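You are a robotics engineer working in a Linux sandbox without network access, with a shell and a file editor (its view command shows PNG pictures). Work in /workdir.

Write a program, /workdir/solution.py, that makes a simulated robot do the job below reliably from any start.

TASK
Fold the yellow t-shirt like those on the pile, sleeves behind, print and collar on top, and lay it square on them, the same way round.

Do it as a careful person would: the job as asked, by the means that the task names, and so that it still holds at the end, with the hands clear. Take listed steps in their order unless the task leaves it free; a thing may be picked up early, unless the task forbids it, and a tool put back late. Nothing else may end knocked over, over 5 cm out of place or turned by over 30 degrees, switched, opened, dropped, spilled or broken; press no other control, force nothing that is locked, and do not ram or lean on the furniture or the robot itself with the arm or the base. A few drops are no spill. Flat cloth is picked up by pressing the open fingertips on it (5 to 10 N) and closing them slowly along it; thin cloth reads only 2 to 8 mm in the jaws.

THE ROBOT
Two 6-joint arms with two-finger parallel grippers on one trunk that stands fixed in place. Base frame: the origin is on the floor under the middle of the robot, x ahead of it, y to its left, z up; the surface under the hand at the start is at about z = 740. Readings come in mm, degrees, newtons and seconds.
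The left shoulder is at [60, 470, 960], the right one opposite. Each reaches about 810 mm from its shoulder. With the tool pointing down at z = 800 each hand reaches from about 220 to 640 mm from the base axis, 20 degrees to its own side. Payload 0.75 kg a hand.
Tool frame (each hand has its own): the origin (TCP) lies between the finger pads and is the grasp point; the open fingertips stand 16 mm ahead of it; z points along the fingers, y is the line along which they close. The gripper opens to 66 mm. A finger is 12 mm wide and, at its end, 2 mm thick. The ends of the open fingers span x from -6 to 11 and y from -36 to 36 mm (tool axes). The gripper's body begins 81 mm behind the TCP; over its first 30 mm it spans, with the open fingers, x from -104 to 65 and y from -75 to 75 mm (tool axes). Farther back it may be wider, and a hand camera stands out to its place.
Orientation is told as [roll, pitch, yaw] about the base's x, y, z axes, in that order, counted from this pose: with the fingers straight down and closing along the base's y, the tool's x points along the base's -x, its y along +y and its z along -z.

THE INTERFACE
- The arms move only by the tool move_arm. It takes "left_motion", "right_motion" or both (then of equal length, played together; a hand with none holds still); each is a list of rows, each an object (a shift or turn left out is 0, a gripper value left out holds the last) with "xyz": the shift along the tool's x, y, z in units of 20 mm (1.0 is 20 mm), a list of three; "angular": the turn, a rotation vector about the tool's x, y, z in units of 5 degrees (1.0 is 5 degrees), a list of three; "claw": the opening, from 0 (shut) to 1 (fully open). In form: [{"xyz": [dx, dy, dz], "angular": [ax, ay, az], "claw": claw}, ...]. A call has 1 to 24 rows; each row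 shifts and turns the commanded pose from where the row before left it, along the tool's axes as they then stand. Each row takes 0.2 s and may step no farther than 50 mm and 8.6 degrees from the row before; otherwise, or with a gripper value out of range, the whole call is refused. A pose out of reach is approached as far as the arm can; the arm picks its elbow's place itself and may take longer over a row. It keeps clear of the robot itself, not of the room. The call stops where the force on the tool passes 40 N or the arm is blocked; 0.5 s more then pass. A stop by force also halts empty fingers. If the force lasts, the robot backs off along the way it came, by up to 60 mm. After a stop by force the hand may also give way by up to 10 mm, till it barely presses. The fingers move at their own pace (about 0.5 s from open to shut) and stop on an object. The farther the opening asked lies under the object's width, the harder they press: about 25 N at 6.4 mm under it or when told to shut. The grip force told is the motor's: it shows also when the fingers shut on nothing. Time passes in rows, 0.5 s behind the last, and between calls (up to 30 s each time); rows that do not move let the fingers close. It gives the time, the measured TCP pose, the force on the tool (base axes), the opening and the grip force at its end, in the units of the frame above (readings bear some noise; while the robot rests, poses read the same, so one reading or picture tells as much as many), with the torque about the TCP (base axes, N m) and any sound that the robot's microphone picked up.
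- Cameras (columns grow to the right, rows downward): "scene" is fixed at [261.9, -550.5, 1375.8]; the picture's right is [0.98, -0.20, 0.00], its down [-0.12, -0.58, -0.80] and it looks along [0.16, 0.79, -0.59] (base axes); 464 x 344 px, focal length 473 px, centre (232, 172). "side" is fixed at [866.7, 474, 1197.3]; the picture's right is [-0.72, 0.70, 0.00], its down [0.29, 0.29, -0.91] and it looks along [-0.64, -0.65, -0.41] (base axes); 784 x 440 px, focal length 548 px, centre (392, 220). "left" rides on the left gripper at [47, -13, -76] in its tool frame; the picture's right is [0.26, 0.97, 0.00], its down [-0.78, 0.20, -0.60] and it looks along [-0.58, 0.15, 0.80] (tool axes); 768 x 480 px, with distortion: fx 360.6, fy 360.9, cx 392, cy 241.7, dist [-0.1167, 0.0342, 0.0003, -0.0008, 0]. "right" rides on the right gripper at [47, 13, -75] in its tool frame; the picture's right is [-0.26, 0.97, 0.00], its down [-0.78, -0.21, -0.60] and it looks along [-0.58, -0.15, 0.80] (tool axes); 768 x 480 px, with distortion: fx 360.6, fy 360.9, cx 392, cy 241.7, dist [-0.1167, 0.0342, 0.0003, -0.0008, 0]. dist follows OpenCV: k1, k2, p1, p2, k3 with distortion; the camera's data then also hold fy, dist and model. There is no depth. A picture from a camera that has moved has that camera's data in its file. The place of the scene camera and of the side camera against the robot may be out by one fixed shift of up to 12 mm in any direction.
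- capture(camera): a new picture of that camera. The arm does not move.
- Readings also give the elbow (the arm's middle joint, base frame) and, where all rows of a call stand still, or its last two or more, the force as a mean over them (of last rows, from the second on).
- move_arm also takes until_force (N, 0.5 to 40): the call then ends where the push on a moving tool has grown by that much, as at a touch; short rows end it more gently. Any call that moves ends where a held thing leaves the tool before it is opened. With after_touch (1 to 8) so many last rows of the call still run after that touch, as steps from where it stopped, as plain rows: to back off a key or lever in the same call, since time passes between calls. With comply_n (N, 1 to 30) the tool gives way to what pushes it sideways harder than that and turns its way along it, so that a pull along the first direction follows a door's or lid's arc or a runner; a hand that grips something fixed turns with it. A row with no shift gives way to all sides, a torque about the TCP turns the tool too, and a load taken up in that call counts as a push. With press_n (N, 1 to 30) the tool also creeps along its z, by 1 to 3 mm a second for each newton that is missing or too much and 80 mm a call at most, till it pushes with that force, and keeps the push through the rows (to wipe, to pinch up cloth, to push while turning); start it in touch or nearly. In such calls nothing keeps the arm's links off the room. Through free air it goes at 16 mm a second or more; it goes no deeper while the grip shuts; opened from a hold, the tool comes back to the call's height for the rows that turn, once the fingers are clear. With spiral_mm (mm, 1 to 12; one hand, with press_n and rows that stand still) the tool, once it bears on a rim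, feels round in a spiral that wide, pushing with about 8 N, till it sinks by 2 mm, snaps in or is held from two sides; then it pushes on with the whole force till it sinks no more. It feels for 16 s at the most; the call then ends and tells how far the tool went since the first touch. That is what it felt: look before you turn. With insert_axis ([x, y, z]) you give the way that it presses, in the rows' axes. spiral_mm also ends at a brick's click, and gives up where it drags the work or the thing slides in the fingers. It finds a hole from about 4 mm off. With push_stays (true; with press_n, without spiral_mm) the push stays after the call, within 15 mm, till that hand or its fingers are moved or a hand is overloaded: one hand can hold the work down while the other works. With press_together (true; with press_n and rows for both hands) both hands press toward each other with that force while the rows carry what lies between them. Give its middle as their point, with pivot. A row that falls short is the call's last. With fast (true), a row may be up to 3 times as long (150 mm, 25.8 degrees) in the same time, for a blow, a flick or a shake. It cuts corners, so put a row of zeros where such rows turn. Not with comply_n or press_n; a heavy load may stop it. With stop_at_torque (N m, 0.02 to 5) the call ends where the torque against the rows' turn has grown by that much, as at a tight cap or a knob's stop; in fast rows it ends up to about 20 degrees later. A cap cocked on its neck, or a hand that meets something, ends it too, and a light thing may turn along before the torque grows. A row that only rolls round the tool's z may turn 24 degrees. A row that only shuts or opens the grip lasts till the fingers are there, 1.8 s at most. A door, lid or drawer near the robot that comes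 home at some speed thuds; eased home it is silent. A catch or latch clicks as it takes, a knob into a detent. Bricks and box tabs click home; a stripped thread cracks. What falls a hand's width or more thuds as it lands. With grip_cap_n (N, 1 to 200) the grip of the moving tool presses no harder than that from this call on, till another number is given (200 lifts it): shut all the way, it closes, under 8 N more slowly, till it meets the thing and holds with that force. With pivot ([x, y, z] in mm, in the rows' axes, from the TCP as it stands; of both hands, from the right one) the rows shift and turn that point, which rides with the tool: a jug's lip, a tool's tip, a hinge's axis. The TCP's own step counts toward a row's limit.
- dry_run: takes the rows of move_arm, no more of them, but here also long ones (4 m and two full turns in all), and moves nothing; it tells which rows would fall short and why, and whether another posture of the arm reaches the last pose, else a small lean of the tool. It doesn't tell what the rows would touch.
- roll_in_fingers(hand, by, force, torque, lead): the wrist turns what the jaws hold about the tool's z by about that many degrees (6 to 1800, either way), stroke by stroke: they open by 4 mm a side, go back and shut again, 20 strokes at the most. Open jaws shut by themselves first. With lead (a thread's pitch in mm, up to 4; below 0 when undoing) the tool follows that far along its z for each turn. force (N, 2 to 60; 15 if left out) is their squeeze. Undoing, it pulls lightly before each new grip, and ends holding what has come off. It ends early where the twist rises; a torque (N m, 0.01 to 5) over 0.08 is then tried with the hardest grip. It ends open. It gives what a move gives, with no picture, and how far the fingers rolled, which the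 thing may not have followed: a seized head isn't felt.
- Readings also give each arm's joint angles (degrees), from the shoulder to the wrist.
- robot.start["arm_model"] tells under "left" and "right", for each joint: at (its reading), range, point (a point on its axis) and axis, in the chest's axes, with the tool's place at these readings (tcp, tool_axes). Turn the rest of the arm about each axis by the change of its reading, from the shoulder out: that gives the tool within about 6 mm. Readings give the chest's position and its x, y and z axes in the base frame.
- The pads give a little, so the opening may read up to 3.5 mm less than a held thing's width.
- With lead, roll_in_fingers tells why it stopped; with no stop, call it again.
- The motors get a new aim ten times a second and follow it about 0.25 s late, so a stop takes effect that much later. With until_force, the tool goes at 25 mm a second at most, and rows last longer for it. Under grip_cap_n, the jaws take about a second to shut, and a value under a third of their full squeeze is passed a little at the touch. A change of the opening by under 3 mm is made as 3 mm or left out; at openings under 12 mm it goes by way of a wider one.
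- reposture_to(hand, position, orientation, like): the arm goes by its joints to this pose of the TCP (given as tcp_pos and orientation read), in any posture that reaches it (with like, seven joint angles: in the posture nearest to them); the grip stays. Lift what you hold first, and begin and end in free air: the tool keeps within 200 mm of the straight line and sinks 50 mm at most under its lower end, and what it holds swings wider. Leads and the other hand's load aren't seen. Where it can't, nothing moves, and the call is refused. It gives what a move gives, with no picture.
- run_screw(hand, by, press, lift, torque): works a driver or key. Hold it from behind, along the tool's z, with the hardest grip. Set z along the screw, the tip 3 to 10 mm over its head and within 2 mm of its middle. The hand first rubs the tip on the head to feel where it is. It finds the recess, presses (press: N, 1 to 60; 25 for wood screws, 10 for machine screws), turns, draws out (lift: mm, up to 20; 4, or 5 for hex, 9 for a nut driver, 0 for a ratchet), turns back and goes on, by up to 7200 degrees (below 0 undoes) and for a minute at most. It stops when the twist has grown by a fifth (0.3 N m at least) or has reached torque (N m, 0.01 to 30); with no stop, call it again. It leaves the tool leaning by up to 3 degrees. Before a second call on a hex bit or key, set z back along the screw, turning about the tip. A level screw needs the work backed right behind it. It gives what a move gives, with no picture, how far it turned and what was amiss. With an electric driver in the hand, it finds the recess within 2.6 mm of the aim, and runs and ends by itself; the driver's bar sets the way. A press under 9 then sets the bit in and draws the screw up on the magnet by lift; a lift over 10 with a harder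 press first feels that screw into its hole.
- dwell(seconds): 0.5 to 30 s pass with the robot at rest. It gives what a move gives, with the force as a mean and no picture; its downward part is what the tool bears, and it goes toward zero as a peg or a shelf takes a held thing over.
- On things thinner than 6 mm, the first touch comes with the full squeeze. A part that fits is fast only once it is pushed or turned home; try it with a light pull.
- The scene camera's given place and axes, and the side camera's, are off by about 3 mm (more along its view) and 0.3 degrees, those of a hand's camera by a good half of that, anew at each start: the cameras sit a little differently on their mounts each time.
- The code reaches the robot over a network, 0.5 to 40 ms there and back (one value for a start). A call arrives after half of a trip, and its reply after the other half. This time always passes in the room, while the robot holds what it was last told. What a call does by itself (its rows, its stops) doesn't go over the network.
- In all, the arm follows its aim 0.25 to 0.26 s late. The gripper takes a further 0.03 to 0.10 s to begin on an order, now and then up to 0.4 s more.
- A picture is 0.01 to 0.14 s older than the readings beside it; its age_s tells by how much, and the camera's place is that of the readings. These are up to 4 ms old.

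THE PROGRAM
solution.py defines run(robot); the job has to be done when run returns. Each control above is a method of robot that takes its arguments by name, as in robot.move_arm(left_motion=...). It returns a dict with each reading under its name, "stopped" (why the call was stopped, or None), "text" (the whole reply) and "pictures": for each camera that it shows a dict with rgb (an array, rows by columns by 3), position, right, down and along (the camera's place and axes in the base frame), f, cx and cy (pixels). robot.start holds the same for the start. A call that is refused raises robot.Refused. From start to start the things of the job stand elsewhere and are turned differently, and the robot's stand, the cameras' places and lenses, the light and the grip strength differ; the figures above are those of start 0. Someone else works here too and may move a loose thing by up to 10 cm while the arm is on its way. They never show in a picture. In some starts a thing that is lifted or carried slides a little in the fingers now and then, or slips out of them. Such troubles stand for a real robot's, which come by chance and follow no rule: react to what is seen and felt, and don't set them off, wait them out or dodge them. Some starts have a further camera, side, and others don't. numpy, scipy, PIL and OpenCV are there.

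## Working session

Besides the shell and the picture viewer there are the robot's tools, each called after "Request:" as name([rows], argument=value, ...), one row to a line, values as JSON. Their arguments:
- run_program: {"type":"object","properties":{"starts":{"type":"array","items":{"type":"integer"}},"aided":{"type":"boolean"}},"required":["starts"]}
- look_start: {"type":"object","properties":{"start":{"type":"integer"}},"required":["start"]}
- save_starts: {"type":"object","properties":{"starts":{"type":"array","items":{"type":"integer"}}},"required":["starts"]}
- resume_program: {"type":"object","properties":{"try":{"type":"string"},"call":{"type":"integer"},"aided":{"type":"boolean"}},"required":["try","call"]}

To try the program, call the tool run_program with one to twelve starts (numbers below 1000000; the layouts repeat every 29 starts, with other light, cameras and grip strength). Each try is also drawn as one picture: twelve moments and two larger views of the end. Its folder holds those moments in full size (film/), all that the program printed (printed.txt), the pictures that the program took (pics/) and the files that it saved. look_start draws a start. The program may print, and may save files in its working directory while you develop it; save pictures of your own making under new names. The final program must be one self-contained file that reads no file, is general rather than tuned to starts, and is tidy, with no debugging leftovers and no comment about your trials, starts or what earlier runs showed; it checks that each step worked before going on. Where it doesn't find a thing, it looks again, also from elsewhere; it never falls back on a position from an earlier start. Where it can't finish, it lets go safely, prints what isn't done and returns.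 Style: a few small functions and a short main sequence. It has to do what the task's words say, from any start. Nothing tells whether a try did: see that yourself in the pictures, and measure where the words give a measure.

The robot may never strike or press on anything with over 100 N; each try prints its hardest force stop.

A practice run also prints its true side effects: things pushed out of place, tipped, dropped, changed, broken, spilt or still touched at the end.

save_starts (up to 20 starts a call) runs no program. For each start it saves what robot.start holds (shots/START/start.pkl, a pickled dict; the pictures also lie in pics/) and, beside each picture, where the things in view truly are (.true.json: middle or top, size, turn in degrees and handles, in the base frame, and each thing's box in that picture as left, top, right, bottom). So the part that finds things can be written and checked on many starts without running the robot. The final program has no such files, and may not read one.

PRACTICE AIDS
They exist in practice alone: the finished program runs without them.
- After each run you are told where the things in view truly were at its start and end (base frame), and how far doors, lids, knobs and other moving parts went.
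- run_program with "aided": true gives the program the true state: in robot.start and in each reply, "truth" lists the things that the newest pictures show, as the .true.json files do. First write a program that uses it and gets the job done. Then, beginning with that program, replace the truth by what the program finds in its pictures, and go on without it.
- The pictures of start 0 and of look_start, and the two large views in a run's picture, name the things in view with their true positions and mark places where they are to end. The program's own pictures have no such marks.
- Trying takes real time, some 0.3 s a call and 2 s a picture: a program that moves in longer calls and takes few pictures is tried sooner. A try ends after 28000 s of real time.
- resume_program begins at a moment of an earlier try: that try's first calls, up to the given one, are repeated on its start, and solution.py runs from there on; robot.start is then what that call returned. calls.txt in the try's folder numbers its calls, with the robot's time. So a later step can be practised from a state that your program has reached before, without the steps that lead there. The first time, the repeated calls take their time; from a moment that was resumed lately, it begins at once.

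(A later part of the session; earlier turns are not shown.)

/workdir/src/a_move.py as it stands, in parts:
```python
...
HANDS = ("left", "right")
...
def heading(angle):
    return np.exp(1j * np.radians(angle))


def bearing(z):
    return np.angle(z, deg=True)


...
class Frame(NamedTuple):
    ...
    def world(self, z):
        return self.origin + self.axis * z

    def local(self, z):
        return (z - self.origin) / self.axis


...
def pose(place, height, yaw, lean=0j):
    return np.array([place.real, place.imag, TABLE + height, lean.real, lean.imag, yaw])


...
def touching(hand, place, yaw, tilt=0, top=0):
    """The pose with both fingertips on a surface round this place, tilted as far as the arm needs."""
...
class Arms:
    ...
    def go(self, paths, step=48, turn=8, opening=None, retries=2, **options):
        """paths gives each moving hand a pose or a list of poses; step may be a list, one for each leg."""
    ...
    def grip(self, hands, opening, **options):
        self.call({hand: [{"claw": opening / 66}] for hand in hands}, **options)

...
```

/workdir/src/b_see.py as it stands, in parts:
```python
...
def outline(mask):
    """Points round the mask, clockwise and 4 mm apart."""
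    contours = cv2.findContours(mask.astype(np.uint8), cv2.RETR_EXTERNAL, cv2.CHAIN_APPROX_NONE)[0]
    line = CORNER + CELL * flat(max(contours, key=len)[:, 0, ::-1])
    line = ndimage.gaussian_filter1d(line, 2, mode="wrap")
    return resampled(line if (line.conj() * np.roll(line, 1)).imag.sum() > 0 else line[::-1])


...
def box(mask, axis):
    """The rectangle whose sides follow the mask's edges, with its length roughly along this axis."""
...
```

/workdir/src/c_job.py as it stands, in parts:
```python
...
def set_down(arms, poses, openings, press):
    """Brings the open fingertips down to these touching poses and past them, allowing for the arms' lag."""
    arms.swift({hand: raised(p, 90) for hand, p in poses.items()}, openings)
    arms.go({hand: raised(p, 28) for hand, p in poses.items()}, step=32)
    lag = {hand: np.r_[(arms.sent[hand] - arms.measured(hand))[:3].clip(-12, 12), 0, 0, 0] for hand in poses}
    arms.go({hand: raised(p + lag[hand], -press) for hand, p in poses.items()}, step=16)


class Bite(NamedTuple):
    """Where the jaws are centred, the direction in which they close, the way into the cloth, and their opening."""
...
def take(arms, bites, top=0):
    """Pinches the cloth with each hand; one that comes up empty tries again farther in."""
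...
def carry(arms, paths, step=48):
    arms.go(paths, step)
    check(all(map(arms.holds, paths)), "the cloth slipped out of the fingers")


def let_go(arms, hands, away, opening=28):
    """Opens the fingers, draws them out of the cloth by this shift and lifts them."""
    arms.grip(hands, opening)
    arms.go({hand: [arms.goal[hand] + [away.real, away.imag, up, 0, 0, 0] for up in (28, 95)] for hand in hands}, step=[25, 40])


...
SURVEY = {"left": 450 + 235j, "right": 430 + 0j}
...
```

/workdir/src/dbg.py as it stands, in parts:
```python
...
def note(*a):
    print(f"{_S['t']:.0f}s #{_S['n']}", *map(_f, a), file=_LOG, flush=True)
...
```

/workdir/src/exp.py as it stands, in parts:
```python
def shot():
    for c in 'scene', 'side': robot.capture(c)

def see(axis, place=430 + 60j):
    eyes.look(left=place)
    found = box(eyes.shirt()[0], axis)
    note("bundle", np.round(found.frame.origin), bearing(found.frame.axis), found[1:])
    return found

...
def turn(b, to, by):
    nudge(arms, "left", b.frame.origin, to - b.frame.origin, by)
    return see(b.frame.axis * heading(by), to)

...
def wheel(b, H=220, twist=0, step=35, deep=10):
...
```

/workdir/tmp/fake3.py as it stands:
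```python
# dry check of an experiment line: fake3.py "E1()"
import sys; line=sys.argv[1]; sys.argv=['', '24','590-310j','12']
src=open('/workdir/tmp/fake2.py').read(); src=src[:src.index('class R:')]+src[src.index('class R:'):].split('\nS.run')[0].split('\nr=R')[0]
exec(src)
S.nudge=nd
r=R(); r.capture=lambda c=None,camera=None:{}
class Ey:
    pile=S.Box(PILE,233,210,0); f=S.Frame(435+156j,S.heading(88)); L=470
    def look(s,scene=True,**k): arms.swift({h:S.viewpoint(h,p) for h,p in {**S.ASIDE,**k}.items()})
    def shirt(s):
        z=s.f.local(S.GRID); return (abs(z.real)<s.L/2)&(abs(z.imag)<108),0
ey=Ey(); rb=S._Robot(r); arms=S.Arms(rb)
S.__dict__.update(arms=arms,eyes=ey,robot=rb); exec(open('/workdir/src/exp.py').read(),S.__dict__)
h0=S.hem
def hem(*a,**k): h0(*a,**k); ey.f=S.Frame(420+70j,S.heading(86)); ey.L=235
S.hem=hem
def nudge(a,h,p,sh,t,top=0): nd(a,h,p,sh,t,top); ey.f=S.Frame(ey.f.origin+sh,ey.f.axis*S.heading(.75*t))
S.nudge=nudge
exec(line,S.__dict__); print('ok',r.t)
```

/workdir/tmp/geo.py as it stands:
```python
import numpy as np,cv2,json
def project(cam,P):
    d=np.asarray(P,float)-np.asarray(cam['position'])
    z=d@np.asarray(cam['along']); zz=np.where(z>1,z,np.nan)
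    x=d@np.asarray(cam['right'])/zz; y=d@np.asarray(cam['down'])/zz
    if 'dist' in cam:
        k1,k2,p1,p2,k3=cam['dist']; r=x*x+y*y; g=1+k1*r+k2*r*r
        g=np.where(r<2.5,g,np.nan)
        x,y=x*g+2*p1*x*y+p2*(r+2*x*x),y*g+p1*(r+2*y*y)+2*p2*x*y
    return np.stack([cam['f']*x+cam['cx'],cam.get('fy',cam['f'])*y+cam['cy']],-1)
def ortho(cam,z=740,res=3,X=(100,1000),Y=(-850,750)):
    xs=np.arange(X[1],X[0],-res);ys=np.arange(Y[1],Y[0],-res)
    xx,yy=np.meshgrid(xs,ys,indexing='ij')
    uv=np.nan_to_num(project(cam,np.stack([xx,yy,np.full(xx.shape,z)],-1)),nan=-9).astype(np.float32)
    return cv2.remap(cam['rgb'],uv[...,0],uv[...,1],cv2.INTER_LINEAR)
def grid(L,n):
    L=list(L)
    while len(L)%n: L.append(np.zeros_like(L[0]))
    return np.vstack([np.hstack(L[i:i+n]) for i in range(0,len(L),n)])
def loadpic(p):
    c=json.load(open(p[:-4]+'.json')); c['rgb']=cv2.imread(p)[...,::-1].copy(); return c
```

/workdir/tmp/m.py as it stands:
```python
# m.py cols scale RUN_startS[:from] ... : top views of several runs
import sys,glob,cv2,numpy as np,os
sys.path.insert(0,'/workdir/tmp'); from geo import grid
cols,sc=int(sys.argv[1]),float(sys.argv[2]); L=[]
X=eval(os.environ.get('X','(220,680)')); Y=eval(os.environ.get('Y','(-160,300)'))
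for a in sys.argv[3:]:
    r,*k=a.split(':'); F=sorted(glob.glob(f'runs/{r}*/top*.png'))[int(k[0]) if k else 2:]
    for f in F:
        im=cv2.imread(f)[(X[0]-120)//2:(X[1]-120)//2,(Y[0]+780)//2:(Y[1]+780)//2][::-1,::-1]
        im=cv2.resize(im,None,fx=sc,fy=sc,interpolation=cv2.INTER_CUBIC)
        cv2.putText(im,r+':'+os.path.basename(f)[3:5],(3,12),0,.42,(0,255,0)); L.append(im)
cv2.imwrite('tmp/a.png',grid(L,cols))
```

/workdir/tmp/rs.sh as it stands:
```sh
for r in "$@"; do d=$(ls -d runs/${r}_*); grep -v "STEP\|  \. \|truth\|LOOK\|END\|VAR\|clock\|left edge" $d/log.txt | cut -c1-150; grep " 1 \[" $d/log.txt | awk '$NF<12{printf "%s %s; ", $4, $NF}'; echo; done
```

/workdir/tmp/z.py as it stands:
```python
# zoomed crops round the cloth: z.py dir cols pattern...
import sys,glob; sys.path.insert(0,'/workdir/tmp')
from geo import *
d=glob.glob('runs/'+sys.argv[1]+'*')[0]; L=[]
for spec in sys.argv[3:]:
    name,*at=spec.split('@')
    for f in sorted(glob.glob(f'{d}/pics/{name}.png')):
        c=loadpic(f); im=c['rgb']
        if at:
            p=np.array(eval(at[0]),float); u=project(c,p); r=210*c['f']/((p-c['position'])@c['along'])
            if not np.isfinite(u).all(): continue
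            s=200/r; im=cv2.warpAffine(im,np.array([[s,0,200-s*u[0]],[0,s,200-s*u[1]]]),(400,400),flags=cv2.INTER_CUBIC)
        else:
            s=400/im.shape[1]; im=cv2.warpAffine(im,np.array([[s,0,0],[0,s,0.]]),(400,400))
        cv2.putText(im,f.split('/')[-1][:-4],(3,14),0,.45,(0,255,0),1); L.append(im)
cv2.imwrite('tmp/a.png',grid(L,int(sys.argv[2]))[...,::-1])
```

Request:
resume_program(try="027_start19", call=59)

```text
start 19: the program ran to its end; ended at 161 s after 41 calls; force stops 0; side effects: tee is still touched; picture: runs/040_start19/film.png
truly, at the start (base frame, mm): yellow t-shirt middle [471.0, 334.0, 777.0], its own corners (two of the hem, then the upper outer ends) [[444.0, 373.0, 741.0], [482.0, 339.0, 742.0], [451.0, 230.0, 741.0], [449.0, 298.0, 741.0]], the middle of its top edge [465.0, 301.0, 801.0], 16% lying open; folded yellow t-shirt middle [583.0, -320.0, 771.0], turned -78.0 degrees; folded yellow t-shirt middle [594.0, -307.0, 750.0], turned -81.0 degrees
truly, at the end (base frame, mm): yellow t-shirt middle [409.0, 40.0, 753.0], its own corners (two of the hem, then the upper outer ends) [[349.0, 136.0, 795.0], [306.0, 13.0, 757.0], [383.0, 75.0, 745.0], [374.0, 61.0, 755.0]], the middle of its top edge [302.0, 70.0, 742.0], 28% lying open; folded yellow t-shirt middle [594.0, -307.0, 750.0], turned -81.0 degrees; folded yellow t-shirt middle [583.0, -320.0, 771.0], turned -78.0 degrees
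Setback the fingers found no hold on the cloth
```

Request:
resume_program(try="027_start19", call=59)

```text
start 19: the program ran to its end; ended at 146 s after 36 calls; force stops 0; side effects: none; picture: runs/041_start19/film.png
truly, at the start (base frame, mm): yellow t-shirt middle [471.0, 334.0, 777.0], its own corners (two of the hem, then the upper outer ends) [[444.0, 373.0, 741.0], [482.0, 339.0, 742.0], [451.0, 230.0, 741.0], [449.0, 298.0, 741.0]], the middle of its top edge [465.0, 301.0, 801.0], 16% lying open; folded yellow t-shirt middle [583.0, -320.0, 771.0], turned -78.0 degrees; folded yellow t-shirt middle [594.0, -307.0, 750.0], turned -81.0 degrees
truly, at the end (base frame, mm): yellow t-shirt middle [427.0, 54.0, 761.0], its own corners (two of the hem, then the upper outer ends) [[310.0, 178.0, 742.0], [493.0, 154.0, 749.0], [458.0, 73.0, 780.0], [458.0, 73.0, 772.0]], the middle of its top edge [534.0, 124.0, 752.0], 22% lying open
```

```bash
cd /workdir; sh tmp/rs.sh 039 040 041; X='(220,760)' Y='(-480,280)' python3 tmp/m.py 4 1.25 039 040 041
```

```text
0s #2 EXP E5(205,1,45,deep=22,climb=True) # 027_start19
0s #2 sync left [ 450.  450. 1260.   36.   -2. -163.   -6.   -0.   -2.] [ 444.   449.5 1258.2   35.6   -2.  -162.3]
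0s #2 sync right [ 430. -200. 1260.   29.   21.  196.   -6.  -10.   -4.] [ 424.5 -210.4 1256.6   29.3   21.2  195.4]
129s #21 bundle (416+71j) 85.9 (243.9 223.8 7.2)
142s #29 bundle (409+32j) 173.8 (236.3 225.3 9.1)
150s #33 goal (503.9099705845957-36.184838451823644j) 16.1
159s #41 bundle (485-42j) 10.9 (232.5 246.6 3.8)
left 4.3; right 5.3; left 5.9; right 6.6; right 5.6; 
0s #2 EXP E2() # 027_start19
0s #2 sync left [ 450.  450. 1260.   36.   -2. -163.   -6.   -0.   -2.] [ 444.   449.5 1258.2   35.6   -2.  -162.3]
0s #2 sync right [ 430. -200. 1260.   29.   21.  196.   -6.  -10.   -4.] [ 424.5 -210.4 1256.6   29.3   21.2  195.4]
129s #21 bundle (420+79j) 86.8 (241.2 232.6 6.2)
142s #29 bundle (415+33j) -159.6 (244.9 263.3 26.7)
left 4.3; right 4.3; left 0.0; right 0.0; left 2.6; right 0.0; right 0.3; 
0s #2 EXP E3() # 027_start19
0s #2 sync left [ 450.  450. 1260.   36.   -2. -163.   -6.   -0.   -2.] [ 444.   449.5 1258.2   35.6   -2.  -162.3]
0s #2 sync right [ 430. -200. 1260.   29.   21.  196.   -6.  -10.   -4.] [ 424.5 -210.4 1256.6   29.3   21.2  195.4]
128s #21 bundle (417+79j) 87.6 (241.2 230.5 5.7)
146s #36 bundle (415+58j) 85.4 (210.7 207.2 28.3)
left 4.6; right 4.3; left 5.6; right 4.0; 
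```

View /workdir/tmp/a.png

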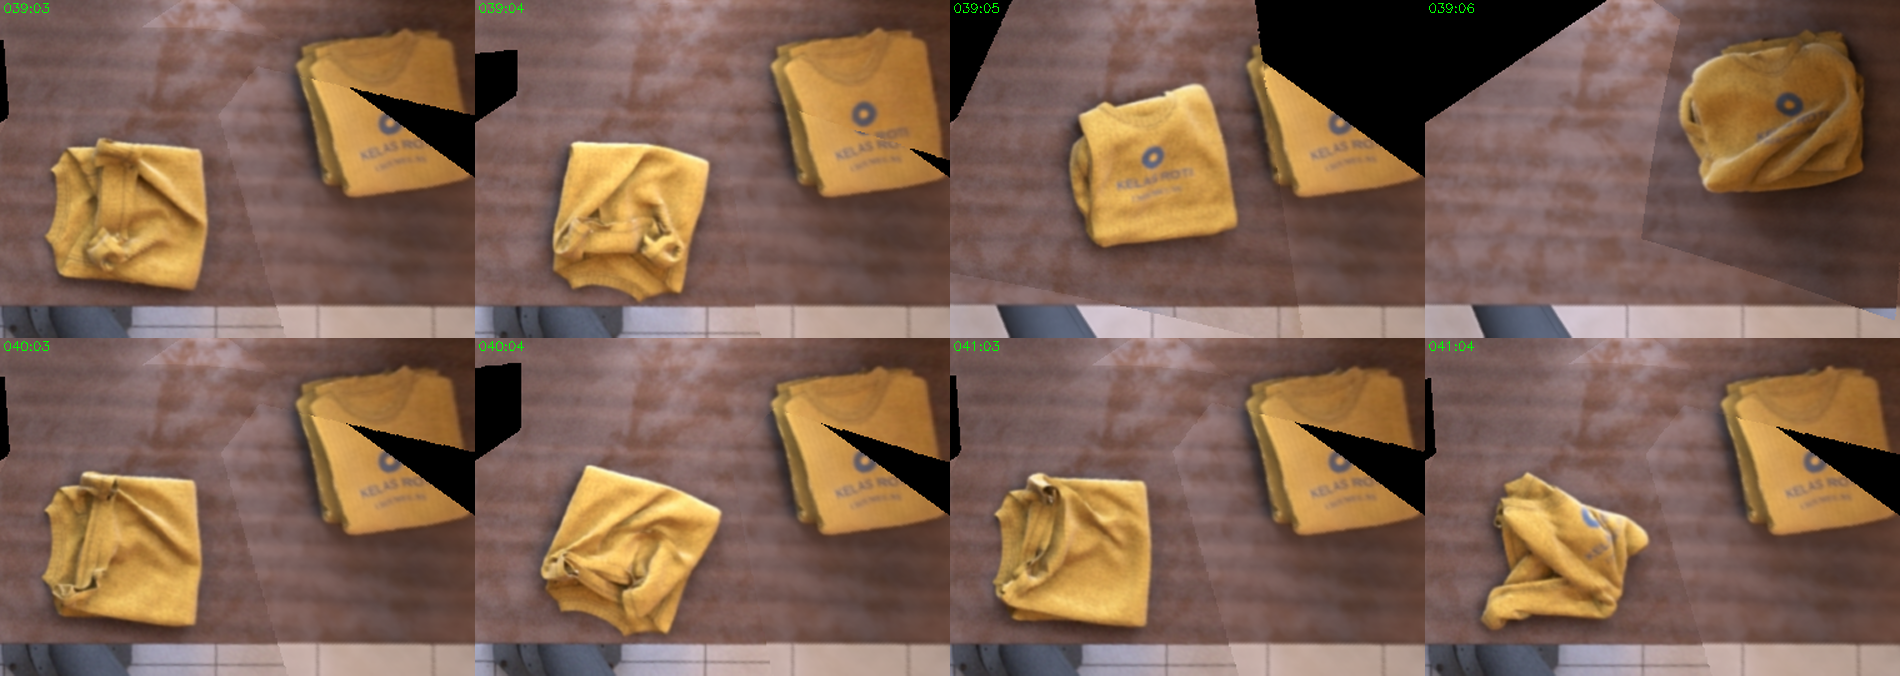

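```bash
cd /workdir; ls runs/022_start24 runs/022_start24/pics | grep -v json | tr '\n' ' '; cat runs/022_start24/log.txt | cut -c1-140 | tail -32;  ls runs/039_start19/pics | grep png | tr '\n' ' '
```

```text
runs/022_start24: calls.txt film film.png log.txt pics printed.txt solution.py  runs/022_start24/pics: 122_left.png 130_scene.png 131_left.png 137_scene.png 139_scene.png 141_scene.png 145_right.png 146_scene.png [move_arm real 27.0 t=121.9] stop=None []
    left 7 cmd [477.  -1. 756.  10. -13. -52.] err [3. 7. 8. 0. 0. 0.] F [-6.6, 9.2, 9.5] w 65.5 0.0
[move_arm real 11.9 t=123.0] stop=None []
    left 3 cmd [477.  -1. 858.  10. -13. -52.] err [ -6.   7. -23.  -2.   2.  -0.] F [0.4, 1.6, -2.5] w 65.5 0.0
[move_arm real 6.6 t=125.2] stop=None []
    left 8 cmd [ 430.   60. 1200.   24.  -27. -208.] err [  1.  -2. -14.  -1.   2.   1.] F [-2.1, 2.2, -4.6] w 65.5 0.0
[capture] ('scene',) {'centre': [478.0, -3.0, 752.0], 'corners': [[368.0, -96.0, 767.0], [586.0, -96.0, 741.0], [596.0, 94.0, 744.0], [390.0
[capture] ('left',) {'centre': [478.0, -3.0, 752.0], 'corners': [[368.0, -96.0, 767.0], [586.0, -96.0, 741.0], [596.0, 94.0, 744.0], [390.0,
m [477. -96.] [array([368., -96.]), array([586., -96.]), array([596.,  94.]), array([390., 116.])]
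[move_arm real 3.9 t=127.5] stop=None []
    right 9 cmd [478. -88. 846.   0.   0.  -7.] err [-5. -1.  9. -0.  0.  1.] F [-8.4, -7.9, 0.1] w 49.0 0.2
[move_arm real 8.5 t=129.2] stop=None []
    right 6 cmd [478. -88. 750.   0.   0.  -7.] err [-0.  4. 16.  0.  1.  1.] F [-0.9, -1.1, 5.2] w 49.0 0.1
[move_arm real 26.0 t=131.2] stop=None []
    right 1 cmd [478. -88. 750.   0.   0.  -7.] err [-1.  6. 14.  1.  1.  1.] F [5.9, 5.5, 8.0] w 8.8 18.8
[move_arm real 24.2 t=133.1] stop=None []
    right 7 cmd [ 453. -217.  890.    0.    0.   -7.] err [-4.  5. -3. -1. -0.  1.] F [8.0, 6.0, -1.8] w 7.8 23.0
[capture] ('scene',) {'centre': [443.0, -168.0, 802.0], 'corners': [[341.0, -80.0, 746.0], [361.0, -251.0, 869.0], [550.0, -237.0, 853.0], [
[move_arm real 16.4 t=134.2] stop=None []
    right 3 cmd [ 444. -297.  870.    0.    0.   -7.] err [-3.  6. -1. -1.  0.  1.] F [6.2, 4.7, -1.7] w 7.8 23.1
[capture] ('scene',) {'centre': [437.0, -222.0, 805.0], 'corners': [[348.0, -318.0, 841.0], [540.0, -314.0, 827.0], [546.0, -131.0, 741.0], 
[move_arm real 16.9 t=135.4] stop=None []
    right 3 cmd [ 434. -376.  815.    0.    0.   -7.] err [-3.  6.  6.  0.  1.  1.] F [2.8, 1.5, 0.0] w 7.8 23.2
[capture] ('scene',) {'centre': [430.0, -287.0, 795.0], 'corners': [[331.0, -384.0, 798.0], [533.0, -383.0, 802.0], [543.0, -177.0, 789.0], 
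[move_arm real 10.2 t=136.3] stop=None []
    right 1 cmd [ 434. -376.  815.    0.    0.   -7.] err [-3.  6.  5.  0.  1.  1.] F [3.2, 1.9, 0.2] w 32.8 0.0
[move_arm real 10.5 t=137.8] stop=None []
    right 5 cmd [ 434. -376.  920.    0.    0.   -7.] err [-7.  5. -6. -1.  1.  1.] F [0.1, 0.3, -1.8] w 32.8 0.1
[move_arm real 2.4 t=140.1] stop=None []
    right 9 cmd [ 446. -277. 1150.   32.   16.  187.] err [-5. -2. -5. -2.  0. -1.] F [-0.3, 0.2, -2.2] w 65.8 0.2
piles right [([446.0, -279.0, 771.0], -6.0), ([449.0, -284.0, 750.0], -4.0)] [([[328.0, -385.0, 793.0], [535.0, -384.0, 799.0], [543.0, -176
piles scene [([446.0, -279.0, 771.0], -6.0), ([449.0, -284.0, 750.0], -4.0)] [([[328.0, -385.0, 793.0], [535.0, -384.0, 799.0], [543.0, -176
077_scene.png 078_side.png 080_left.png 081_right.png 084_left.png 085_right.png 086_scene.png 093_scene.png 094_side.png 098_left.png 099_scene.png 107_left.png 108_scene.png 115_scene.png 116_side.png 120_left.png 121_scene.png 131_right.png 132_scene.png 133_scene.png 134_side.png 
```

View /workdir/runs/022_start24/film.png

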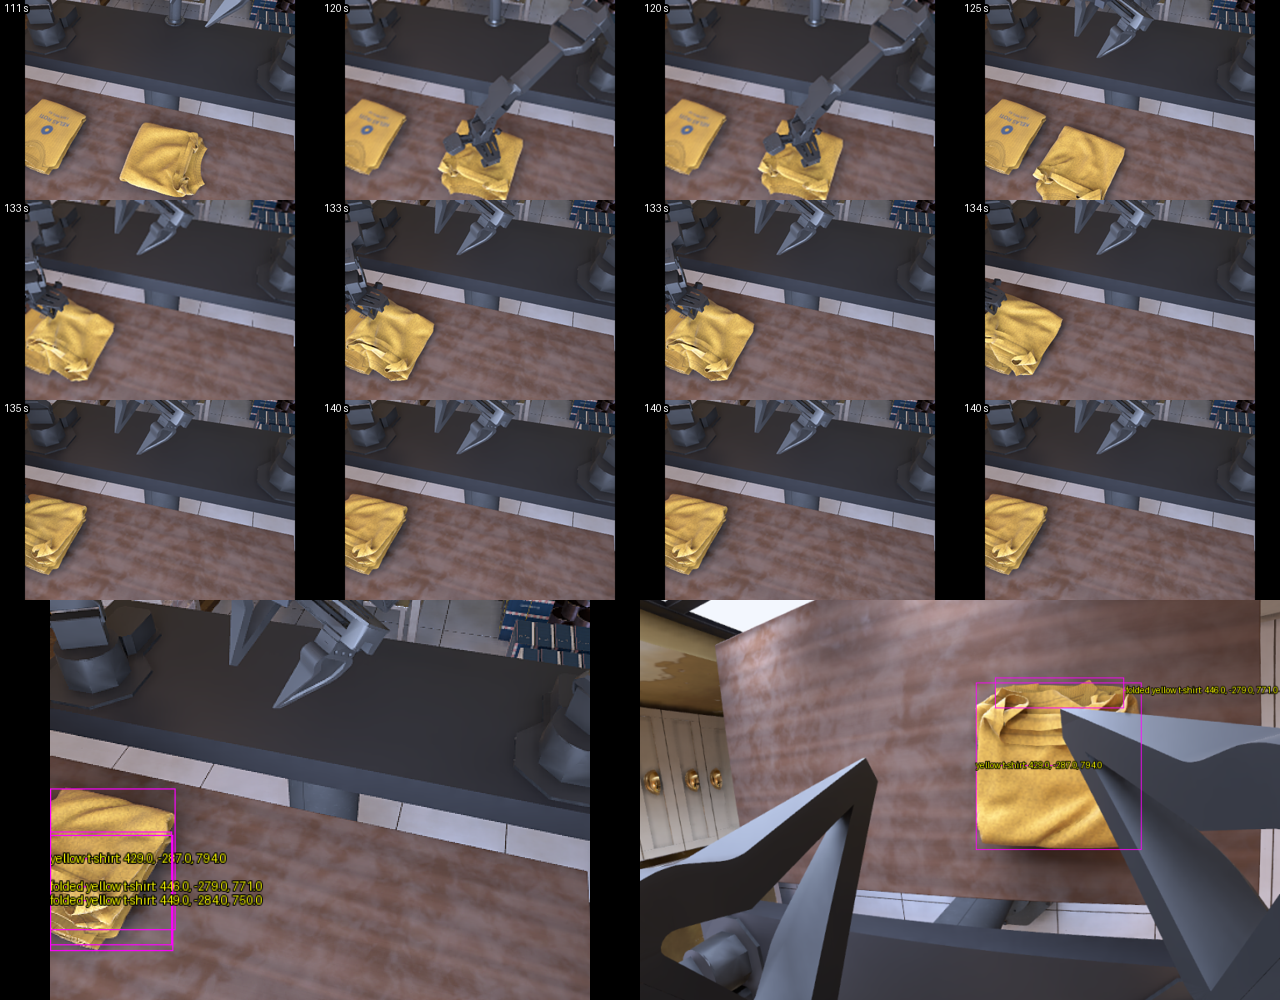

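```bash
cd /workdir; cat >> src/exp.py <<'E'

def hem2(mode, shift=12, ahead=160, drop=60, narrow=0):
    eyes.look(**SURVEY)
    mask = eyes.shirt()[0]
    frame, length, width, bulge = strip = box(mask, 1j)
    note("strip", np.round(frame.origin), bearing(frame.axis), strip[1:])
    z = frame.local(outline(mask))
    sides = z.imag[abs(z.real + length / 2 - 25) < 15]
    axis = frame.axis
    if mode == "across":
        at = {"left": complex(13 - length / 2, sides.min() + 13), "right": complex(13 - length / 2, sides.max() - 13)}
        poses = take(arms, {"left": Bite(frame.world(at["left"]), 1j * axis, axis * heading(45), 44, 44),
                            "right": Bite(frame.world(at["right"]), 1j * axis, axis * heading(-45), 44, 35)})
        yaws = bearing(-axis), bearing(axis)
    else:
        at = {"left": complex(12 - length / 2, sides.min() + 24), "right": complex(12 - length / 2, sides.max() - 22)}
        take(arms, {"left": Bite(frame.world(at["left"]), axis, axis, 50)})
        arms.go({"left": pose(frame.world(at["left"]) + 10, 45, -65, 48 * heading(-70))})
        p = touching("right", frame.world(at["right"]), 160)
        set_down(arms, {"right": p}, {"right": 50}, 3); arms.grip(["right"], 0, grip_cap_n=25)
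        yaws = -45, 165
    way = (-10, 120), (-90, 250), (-15, 215), (70, 170), (ahead - 35, 110), (ahead, drop)
    paths = {}
    for hand, side, sag, tilts, yaw in ("left", -1, 15, (45, 55, 50, 50, 55, 55), yaws[0]), ("right", 1, 5, (25, 35, 30, 20, 10, 0), yaws[1]):
        start = frame.world(complex(25 - length / 2, at[hand].imag - narrow * (side < 0) * side))
        paths[hand] = [pose(start + (a + 1j * shift * (a > 0)) * axis, height + sag * (height > 200), yaw, tilt * side * axis) for (a, height), tilt in zip(way, tilts)]
    carry(arms, paths, 35)
    shot()
    let_go(arms, HANDS, 25 * axis, 36)

def climb(shirt, deep=22, opening=66, H=150, lean=20):
    pile, across = eyes.pile.frame, 1j * shirt.frame.axis
    yaw = take(arms, {"right": Bite(shirt.frame.world(complex(0, deep - shirt.width / 2)), across, across, opening)})["right"][5]
    yaw += bearing(pile.axis / shirt.frame.axis)
    end, back = pile.world(complex(0, deep - 4 - shirt.width / 2)), 1j * pile.axis
    way = (255, 90, 0), (215, H - 10, 0), (160, H, 0), (80, H - 20, lean / 2), (0, 75, lean)
    path = [pose(end + before * back, height, yaw, lean * back) for before, height, lean in way]
    carry(arms, {"right": path[:3]}, 35); shot()
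    carry(arms, {"right": path[3:]}, 35)
    let_go(arms, ["right"], -35 * back, 36)
    eyes.look(right=eyes.pile.frame.origin); shot()

def E6(mode, H=215, **k):
    hem2(mode, **k); b = wheel(turn(see(1j), 410 + 20j, 100), H, 1, 45, 18); climb(b)
E
cat >> tmp/fake3.py <<'E'
E
sed -i 's/^S.hem=hem/S.hem=hem\nh2=S.hem2\ndef hem2(*a,**k): h2(*a,**k); ey.f=S.Frame(420+70j,S.heading(86)); ey.L=235\nS.hem2=hem2/' tmp/fake3.py
for e in "E6('across')" "E6('along')"; do python3 tmp/fake3.py "$e" 2>&1 | tail -3; grep '!!' tmp/f/log.txt | cut -c1-150 | head -8; done; grep ' \. ' tmp/f/log.txt | sed -n 3,16p | cut -c1-70; printf "E6('along') # 027_start19\nE6('across',shift=14,narrow=8) # 027_start19\n" > tmp/queue.txt
```

```text
ok 55.800000000000004
51s #34   !! path right [ 580.8 -266.8  883.3   -0.7    3.3  192. ] 24.3 [ 464.5 -367.9  959.8]
51s #34   !! path right [ 586.4 -292.9  876.7   -1.4    6.5  192. ] 29.9 [ 471.1 -399.9  948.4]
51s #34   !! path right [ 591.9 -318.9  870.    -2.1    9.8  192. ] 33.0 [ 477.7 -431.7  936.7]
51s #34   !! path right [ 597.4 -345.   851.7   -2.8   13.   192. ] 35.5 [ 484.4 -463.1  913.2]
51s #34   !! path right [ 603.  -371.1  833.3   -3.5   16.3 -168. ] 34.7 [ 491.2 -494.1  889.4]
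51s #34   !! path right [ 608.5 -397.2  815.    -4.2   19.6 -168. ] 29.0 [ 497.9 -524.9  865.5]
52s #35   !! path right [ 608.5 -397.2  815.    -4.2   19.6 -168. ] 29.0 [ 497.9 -524.9  865.5]
53s #36   !! path right [ 612.2 -414.3  829.    -4.2   19.6 -168. ] 25.6 [ 501.6 -542.   879.5]
ok 62.9
11s #7   !! close [520.5 -69.2 785. ] [336.9 -61.4 784. ] 172.6
12s #8   !! close [520.5 -69.2 785. ] [336.9 -61.4 768.5] 170.5
12s #8   !! close [520.5 -69.2 785. ] [336.9 -61.4 753. ] 169.9
13s #9   !! close [520.5 -69.2 785. ] [336.9 -61.4 753. ] 169.9
58s #39   !! path right [ 580.8 -266.8  883.3   -0.7    3.3  192. ] 24.3 [ 464.5 -367.9  959.8]
58s #39   !! path right [ 586.4 -292.9  876.7   -1.4    6.5  192. ] 29.9 [ 471.1 -399.9  948.4]
58s #39   !! path right [ 591.9 -318.9  870.    -2.1    9.8  192. ] 33.0 [ 477.7 -431.7  936.7]
58s #39   !! path right [ 597.4 -345.   851.7   -2.8   13.   192. ] 35.5 [ 484.4 -463.1  913.2]
4s #2   . left 8 [503. -66. 849.  42. -17. -22.] err [-0.  0. -0.] F 0
5s #3   . left 2 [503. -66. 787.  42. -17. -22.] err [-0.  0. -0.] F 0
6s #4   . left 2 [503. -66. 756.  42. -17. -22.] err [-0.  0. -0.] F 0
8s #5   . left 1 [503. -66. 756.  42. -17. -22.] err [-0.  0. -0.] F 0
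10s #6   . left 6 [521. -69. 785.  16. -45. -65.] err [-0.  0. -0.] F 
11s #7   . right 6 [337. -61. 846.   0.   0. 160.] err [-0. -0. -0.] F
12s #8   . right 2 [337. -61. 784.   0.   0. 160.] err [-0. -0. -0.] F
13s #9   . right 2 [337. -61. 753.   0.   0. 160.] err [-0. -0. -0.] F
15s #10   . right 1 [337. -61. 753.   0.   0. 160.] err [-0. -0. -0.] 
20s #11   . left 21 [505. 104. 800.  -2. -55. -45.] err [-0.  0. -0.] 
20s #11   . right 21 [336. 110. 800.   6.  13. 165.] err [-0. -0. -0.]
20s #14   . left 1 [505. 104. 800.  -2. -55. -45.] err [-0.  0. -0.] F
20s #14   . right 1 [336. 110. 800.   6.  13. 165.] err [-0. -0. -0.] 
22s #15   . left 4 [506. 129. 895.  -2. -55. -45.] err [-0.  0. -0.] F
```

Request:
resume_program(try="027_start19", call=59, aided=true)

```text
start 19: the program ran to its end; ended at 183 s after 61 calls; force stops 0; side effects: none; picture: runs/042_start19/film.png
truly, at the start (base frame, mm): yellow t-shirt middle [471.0, 334.0, 777.0], its own corners (two of the hem, then the upper outer ends) [[444.0, 373.0, 741.0], [482.0, 339.0, 742.0], [451.0, 230.0, 741.0], [449.0, 298.0, 741.0]], the middle of its top edge [465.0, 301.0, 801.0], 16% lying open; folded yellow t-shirt middle [583.0, -320.0, 771.0], turned -78.0 degrees; folded yellow t-shirt middle [594.0, -307.0, 750.0], turned -81.0 degrees
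truly, at the end (base frame, mm): yellow t-shirt middle [583.0, -303.0, 795.0], its own corners (two of the hem, then the upper outer ends) [[641.0, -174.0, 742.0], [630.0, -380.0, 794.0], [621.0, -276.0, 806.0], [628.0, -251.0, 791.0]], the middle of its top edge [664.0, -262.0, 783.0], 28% lying open
```

Request:
resume_program(try="027_start19", call=59, aided=true)

```text
start 19: the program ran to its end; ended at 180 s after 56 calls; force stops 0; side effects: none; picture: runs/043_start19/film.png
truly, at the start (base frame, mm): yellow t-shirt middle [471.0, 334.0, 777.0], its own corners (two of the hem, then the upper outer ends) [[444.0, 373.0, 741.0], [482.0, 339.0, 742.0], [451.0, 230.0, 741.0], [449.0, 298.0, 741.0]], the middle of its top edge [465.0, 301.0, 801.0], 16% lying open; folded yellow t-shirt middle [583.0, -320.0, 771.0], turned -78.0 degrees; folded yellow t-shirt middle [594.0, -307.0, 750.0], turned -81.0 degrees
truly, at the end (base frame, mm): yellow t-shirt middle [576.0, -313.0, 798.0], its own corners (two of the hem, then the upper outer ends) [[646.0, -186.0, 766.0], [631.0, -372.0, 793.0], [603.0, -282.0, 810.0], [614.0, -277.0, 802.0]], the middle of its top edge [694.0, -289.0, 785.0], 26% lying open
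```

```bash
cd /workdir; sed -i 's/left edge/left edge\\|sync/' tmp/rs.sh; sh tmp/rs.sh 042 043; grep -h truth runs/04[23]*/log.txt | cut -c1-230; X='(220,760)' Y='(-480,280)' python3 tmp/m.py 4 1.25 042 043
```

```text
0s #2 EXP E6('along') # 027_start19
110s #9 strip (434+156j) 88.6 (471.1 215.8 6.4)
136s #26 bundle (409+50j) 84.1 (262.8 216.4 7.2)
148s #34 bundle (404+33j) 159.0 (253.7 220.0 20.0)
157s #38 goal (503.8710746304037-36.067235587674695j) 30.8
166s #46 bundle (472-45j) 12.6 (222.5 237.6 8.6)
left 3.0; right 4.0; left 6.3; right 5.6; right 5.9; 
0s #2 EXP E6('across',shift=14,narrow=8) # 027_start19
110s #9 strip (434+156j) 88.5 (470.3 215.7 6.5)
128s #21 bundle (411+72j) 88.7 (246.1 222.4 8.3)
140s #29 bundle (410+36j) 166.6 (239.9 222.1 10.0)
148s #33 goal (503.85095420547606-35.94017572391196j) 23.3
163s #41 bundle (485-49j) 9.0 (226.3 237.0 3.0)
left 4.0; right 4.6; left 5.6; right 5.6; right 8.2; 
106s #5   truth {'centre': [439.0, 169.0, 747.0], 'corners': [[341.0, 379.0, 747.0], [334.0, -72.0, 758.0], [528.0, -88.0, 754.0], [540.0, 374.0, 747.0]], 'top_z': 779.0, 'own_corners': [[499.0, -84.0, 753.0], [381.0, -74.0, 748.0
110s #9   truth {'centre': [439.0, 169.0, 747.0], 'corners': [[341.0, 379.0, 747.0], [334.0, -72.0, 758.0], [528.0, -88.0, 754.0], [540.0, 374.0, 747.0]], 'top_z': 779.0, 'own_corners': [[499.0, -84.0, 753.0], [381.0, -74.0, 748.0
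136s #26   truth {'centre': [413.0, 39.0, 754.0], 'corners': [[290.0, -51.0, 760.0], [514.0, -67.0, 746.0], [518.0, 159.0, 743.0], [327.0, 176.0, 747.0]], 'top_z': 808.0, 'own_corners': [[465.0, 102.0, 776.0], [378.0, 142.0, 760.0
148s #34   truth {'centre': [416.0, 33.0, 753.0], 'corners': [[258.0, 0.0, 747.0], [462.0, -115.0, 757.0], [548.0, 90.0, 744.0], [339.0, 173.0, 743.0]], 'top_z': 791.0, 'own_corners': [[360.0, 98.0, 764.0], [317.0, 38.0, 755.0], [
166s #46   truth {'centre': [489.0, -35.0, 757.0], 'corners': [[374.0, 55.0, 755.0], [402.0, -164.0, 757.0], [614.0, -109.0, 766.0], [559.0, 84.0, 765.0]], 'top_z': 785.0, 'own_corners': [[552.0, 31.0, 756.0], [570.0, -110.0, 754.
182s #59   truth {'centre': [583.0, -303.0, 795.0], 'corners': [[517.0, -432.0, 804.0], [640.0, -420.0, 811.0], [705.0, -213.0, 778.0], [479.0, -205.0, 792.0]], 'top_z': 830.0, 'own_corners': [[641.0, -174.0, 742.0], [630.0, -380.
106s #5   truth {'centre': [439.0, 169.0, 747.0], 'corners': [[341.0, 379.0, 747.0], [334.0, -72.0, 758.0], [528.0, -88.0, 754.0], [540.0, 374.0, 747.0]], 'top_z': 779.0, 'own_corners': [[499.0, -84.0, 753.0], [381.0, -74.0, 748.0
110s #9   truth {'centre': [439.0, 169.0, 747.0], 'corners': [[341.0, 379.0, 747.0], [334.0, -72.0, 758.0], [528.0, -88.0, 754.0], [540.0, 374.0, 747.0]], 'top_z': 779.0, 'own_corners': [[499.0, -84.0, 753.0], [381.0, -74.0, 748.0
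128s #21   truth {'centre': [419.0, 64.0, 755.0], 'corners': [[300.0, -32.0, 746.0], [523.0, -34.0, 757.0], [521.0, 176.0, 748.0], [324.0, 184.0, 747.0]], 'top_z': 814.0, 'own_corners': [[489.0, 82.0, 801.0], [364.0, 102.0, 779.0]
140s #29   truth {'centre': [423.0, 39.0, 753.0], 'corners': [[282.0, -22.0, 747.0], [485.0, -100.0, 746.0], [543.0, 112.0, 757.0], [341.0, 167.0, 748.0]], 'top_z': 802.0, 'own_corners': [[422.0, 106.0, 793.0], [372.0, 1.0, 760.0]
163s #41   truth {'centre': [493.0, -37.0, 755.0], 'corners': [[381.0, 49.0, 751.0], [411.0, -162.0, 766.0], [616.0, -119.0, 741.0], [580.0, 76.0, 746.0]], 'top_z': 781.0, 'own_corners': [[541.0, 37.0, 741.0], [580.0, -109.0, 758.
179s #54   truth {'centre': [576.0, -313.0, 798.0], 'corners': [[463.0, -234.0, 801.0], [532.0, -437.0, 790.0], [697.0, -307.0, 788.0], [655.0, -185.0, 772.0]], 'top_z': 831.0, 'own_corners': [[646.0, -186.0, 766.0], [631.0, -372.
```

View /workdir/tmp/a.png

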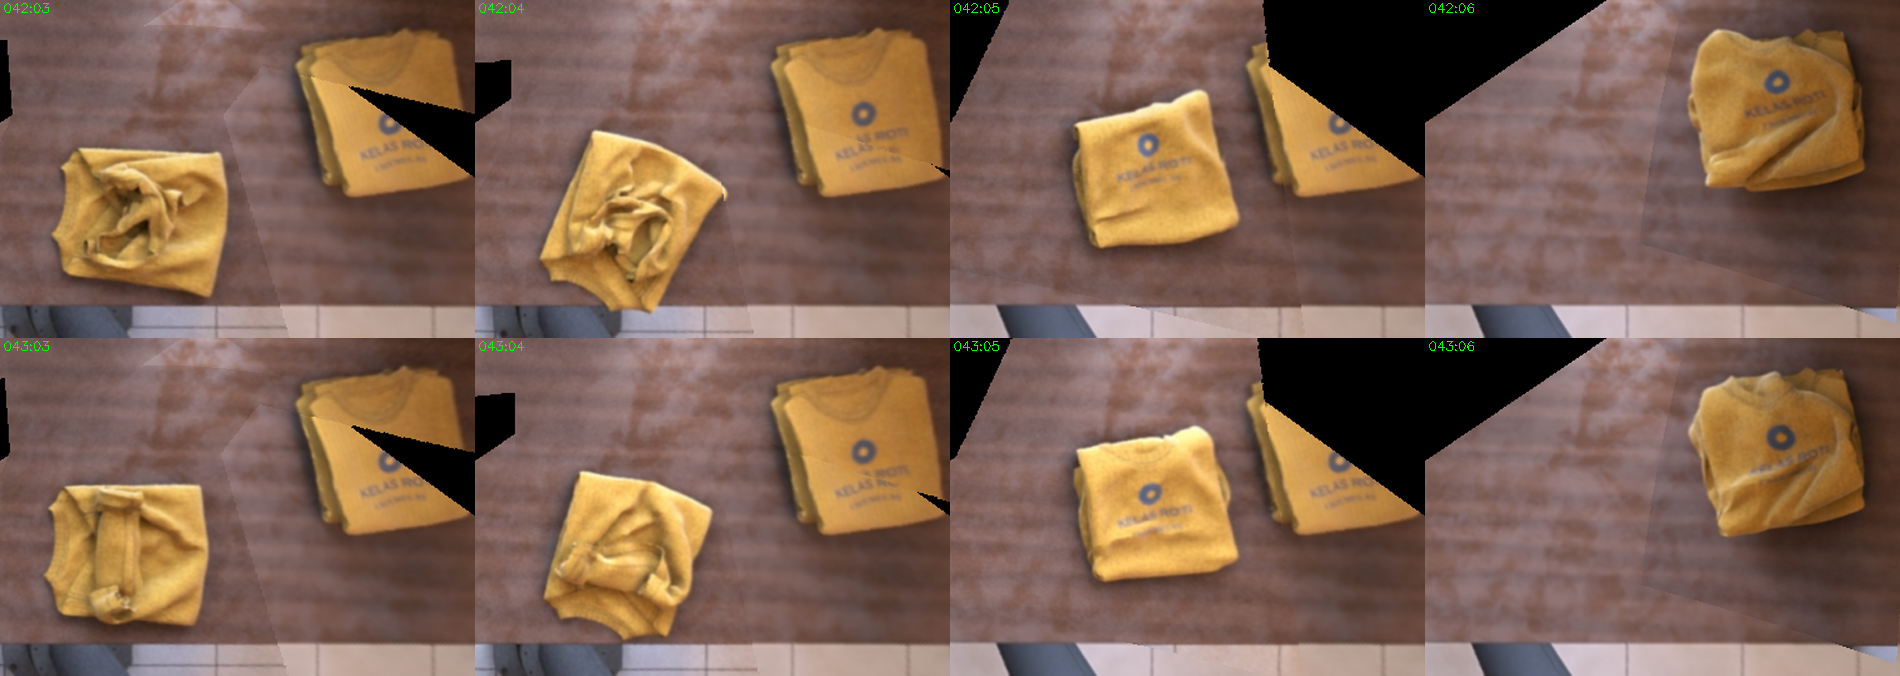

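```bash
cd /workdir; ls runs/043_start19/pics | grep png | tr '\n' ' '; grep " \. " runs/043_start19/log.txt | tail -12 | cut -c1-120;  python3 tmp/z.py 043_start19 4 '11[3-9]_s*@500,-40,790' '12[0-3]_*@500,-40,790' '12[4-9]*@560,-200,820' '13*@590,-290,790' '14*@590,-290,790'
```

```text
077_scene.png 078_side.png 080_left.png 081_right.png 084_left.png 085_right.png 086_scene.png 093_scene.png 094_side.png 098_left.png 099_scene.png 107_left.png 108_scene.png 115_scene.png 116_side.png 121_left.png 122_scene.png 129_scene.png 130_side.png 135_right.png 136_scene.png 137_scene.png 138_side.png 163s #39   . left 8 [ 594.  239. 1270.   51.  -22. -183.] err [  4.  -2. -11.] F [ 3. -2.  1.] w 66.0
163s #39   . right 8 [ 550. -635. 1270.   41.  -14.  141.] err [  4.  -2. -10.] F [-6.  2. -5.] w 66.0
166s #42   . right 8 [ 505. -144.  846.    0.    0.    9.] err [-1.  5. -1.] F [-10.  -7.   1.] w 66.0
167s #43   . right 2 [ 505. -144.  784.    0.    0.    9.] err [4. 8. 6.] F [1. 1. 2.] w 66.0
168s #44   . right 3 [ 501. -152.  747.    0.    0.    9.] err [ 4. 11. 11.] F [4. 3. 8.] w 66.0
170s #45   . right 1 [ 501. -152.  747.    0.    0.    9.] err [ 3. 16. 13.] F [ 0.  2. 10.] w 8.2
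172s #46   . right 7 [ 567. -261.  890.    0.    0.   10.] err [  2.   0. -12.] F [15.  7. -0.] w 7.3
174s #49   . right 6 [ 595. -419.  815.   -3.   20.   10.] err [-0.  5. -2.] F [-12.   1.   2.] w 6.9
175s #50   . right 1 [ 595. -419.  815.   -3.   20.   10.] err [ 1.  5. -2.] F [-12.   1.   1.] w 36.0
176s #51   . right 4 [ 601. -453.  910.   -3.   20.   10.] err [  1.   3. -23.] F [-1. -0. -4.] w 36.0
179s #52   . left 8 [ 530.  445. 1270.   36.   -2. -163.] err [ 6.  0. -7.] F [10. -0.  9.] w 66.0
179s #52   . right 8 [ 600. -535. 1270.   47.   -6.  153.] err [  5.  -8. -18.] F [ 0.  2. -3.] w 66.0
```

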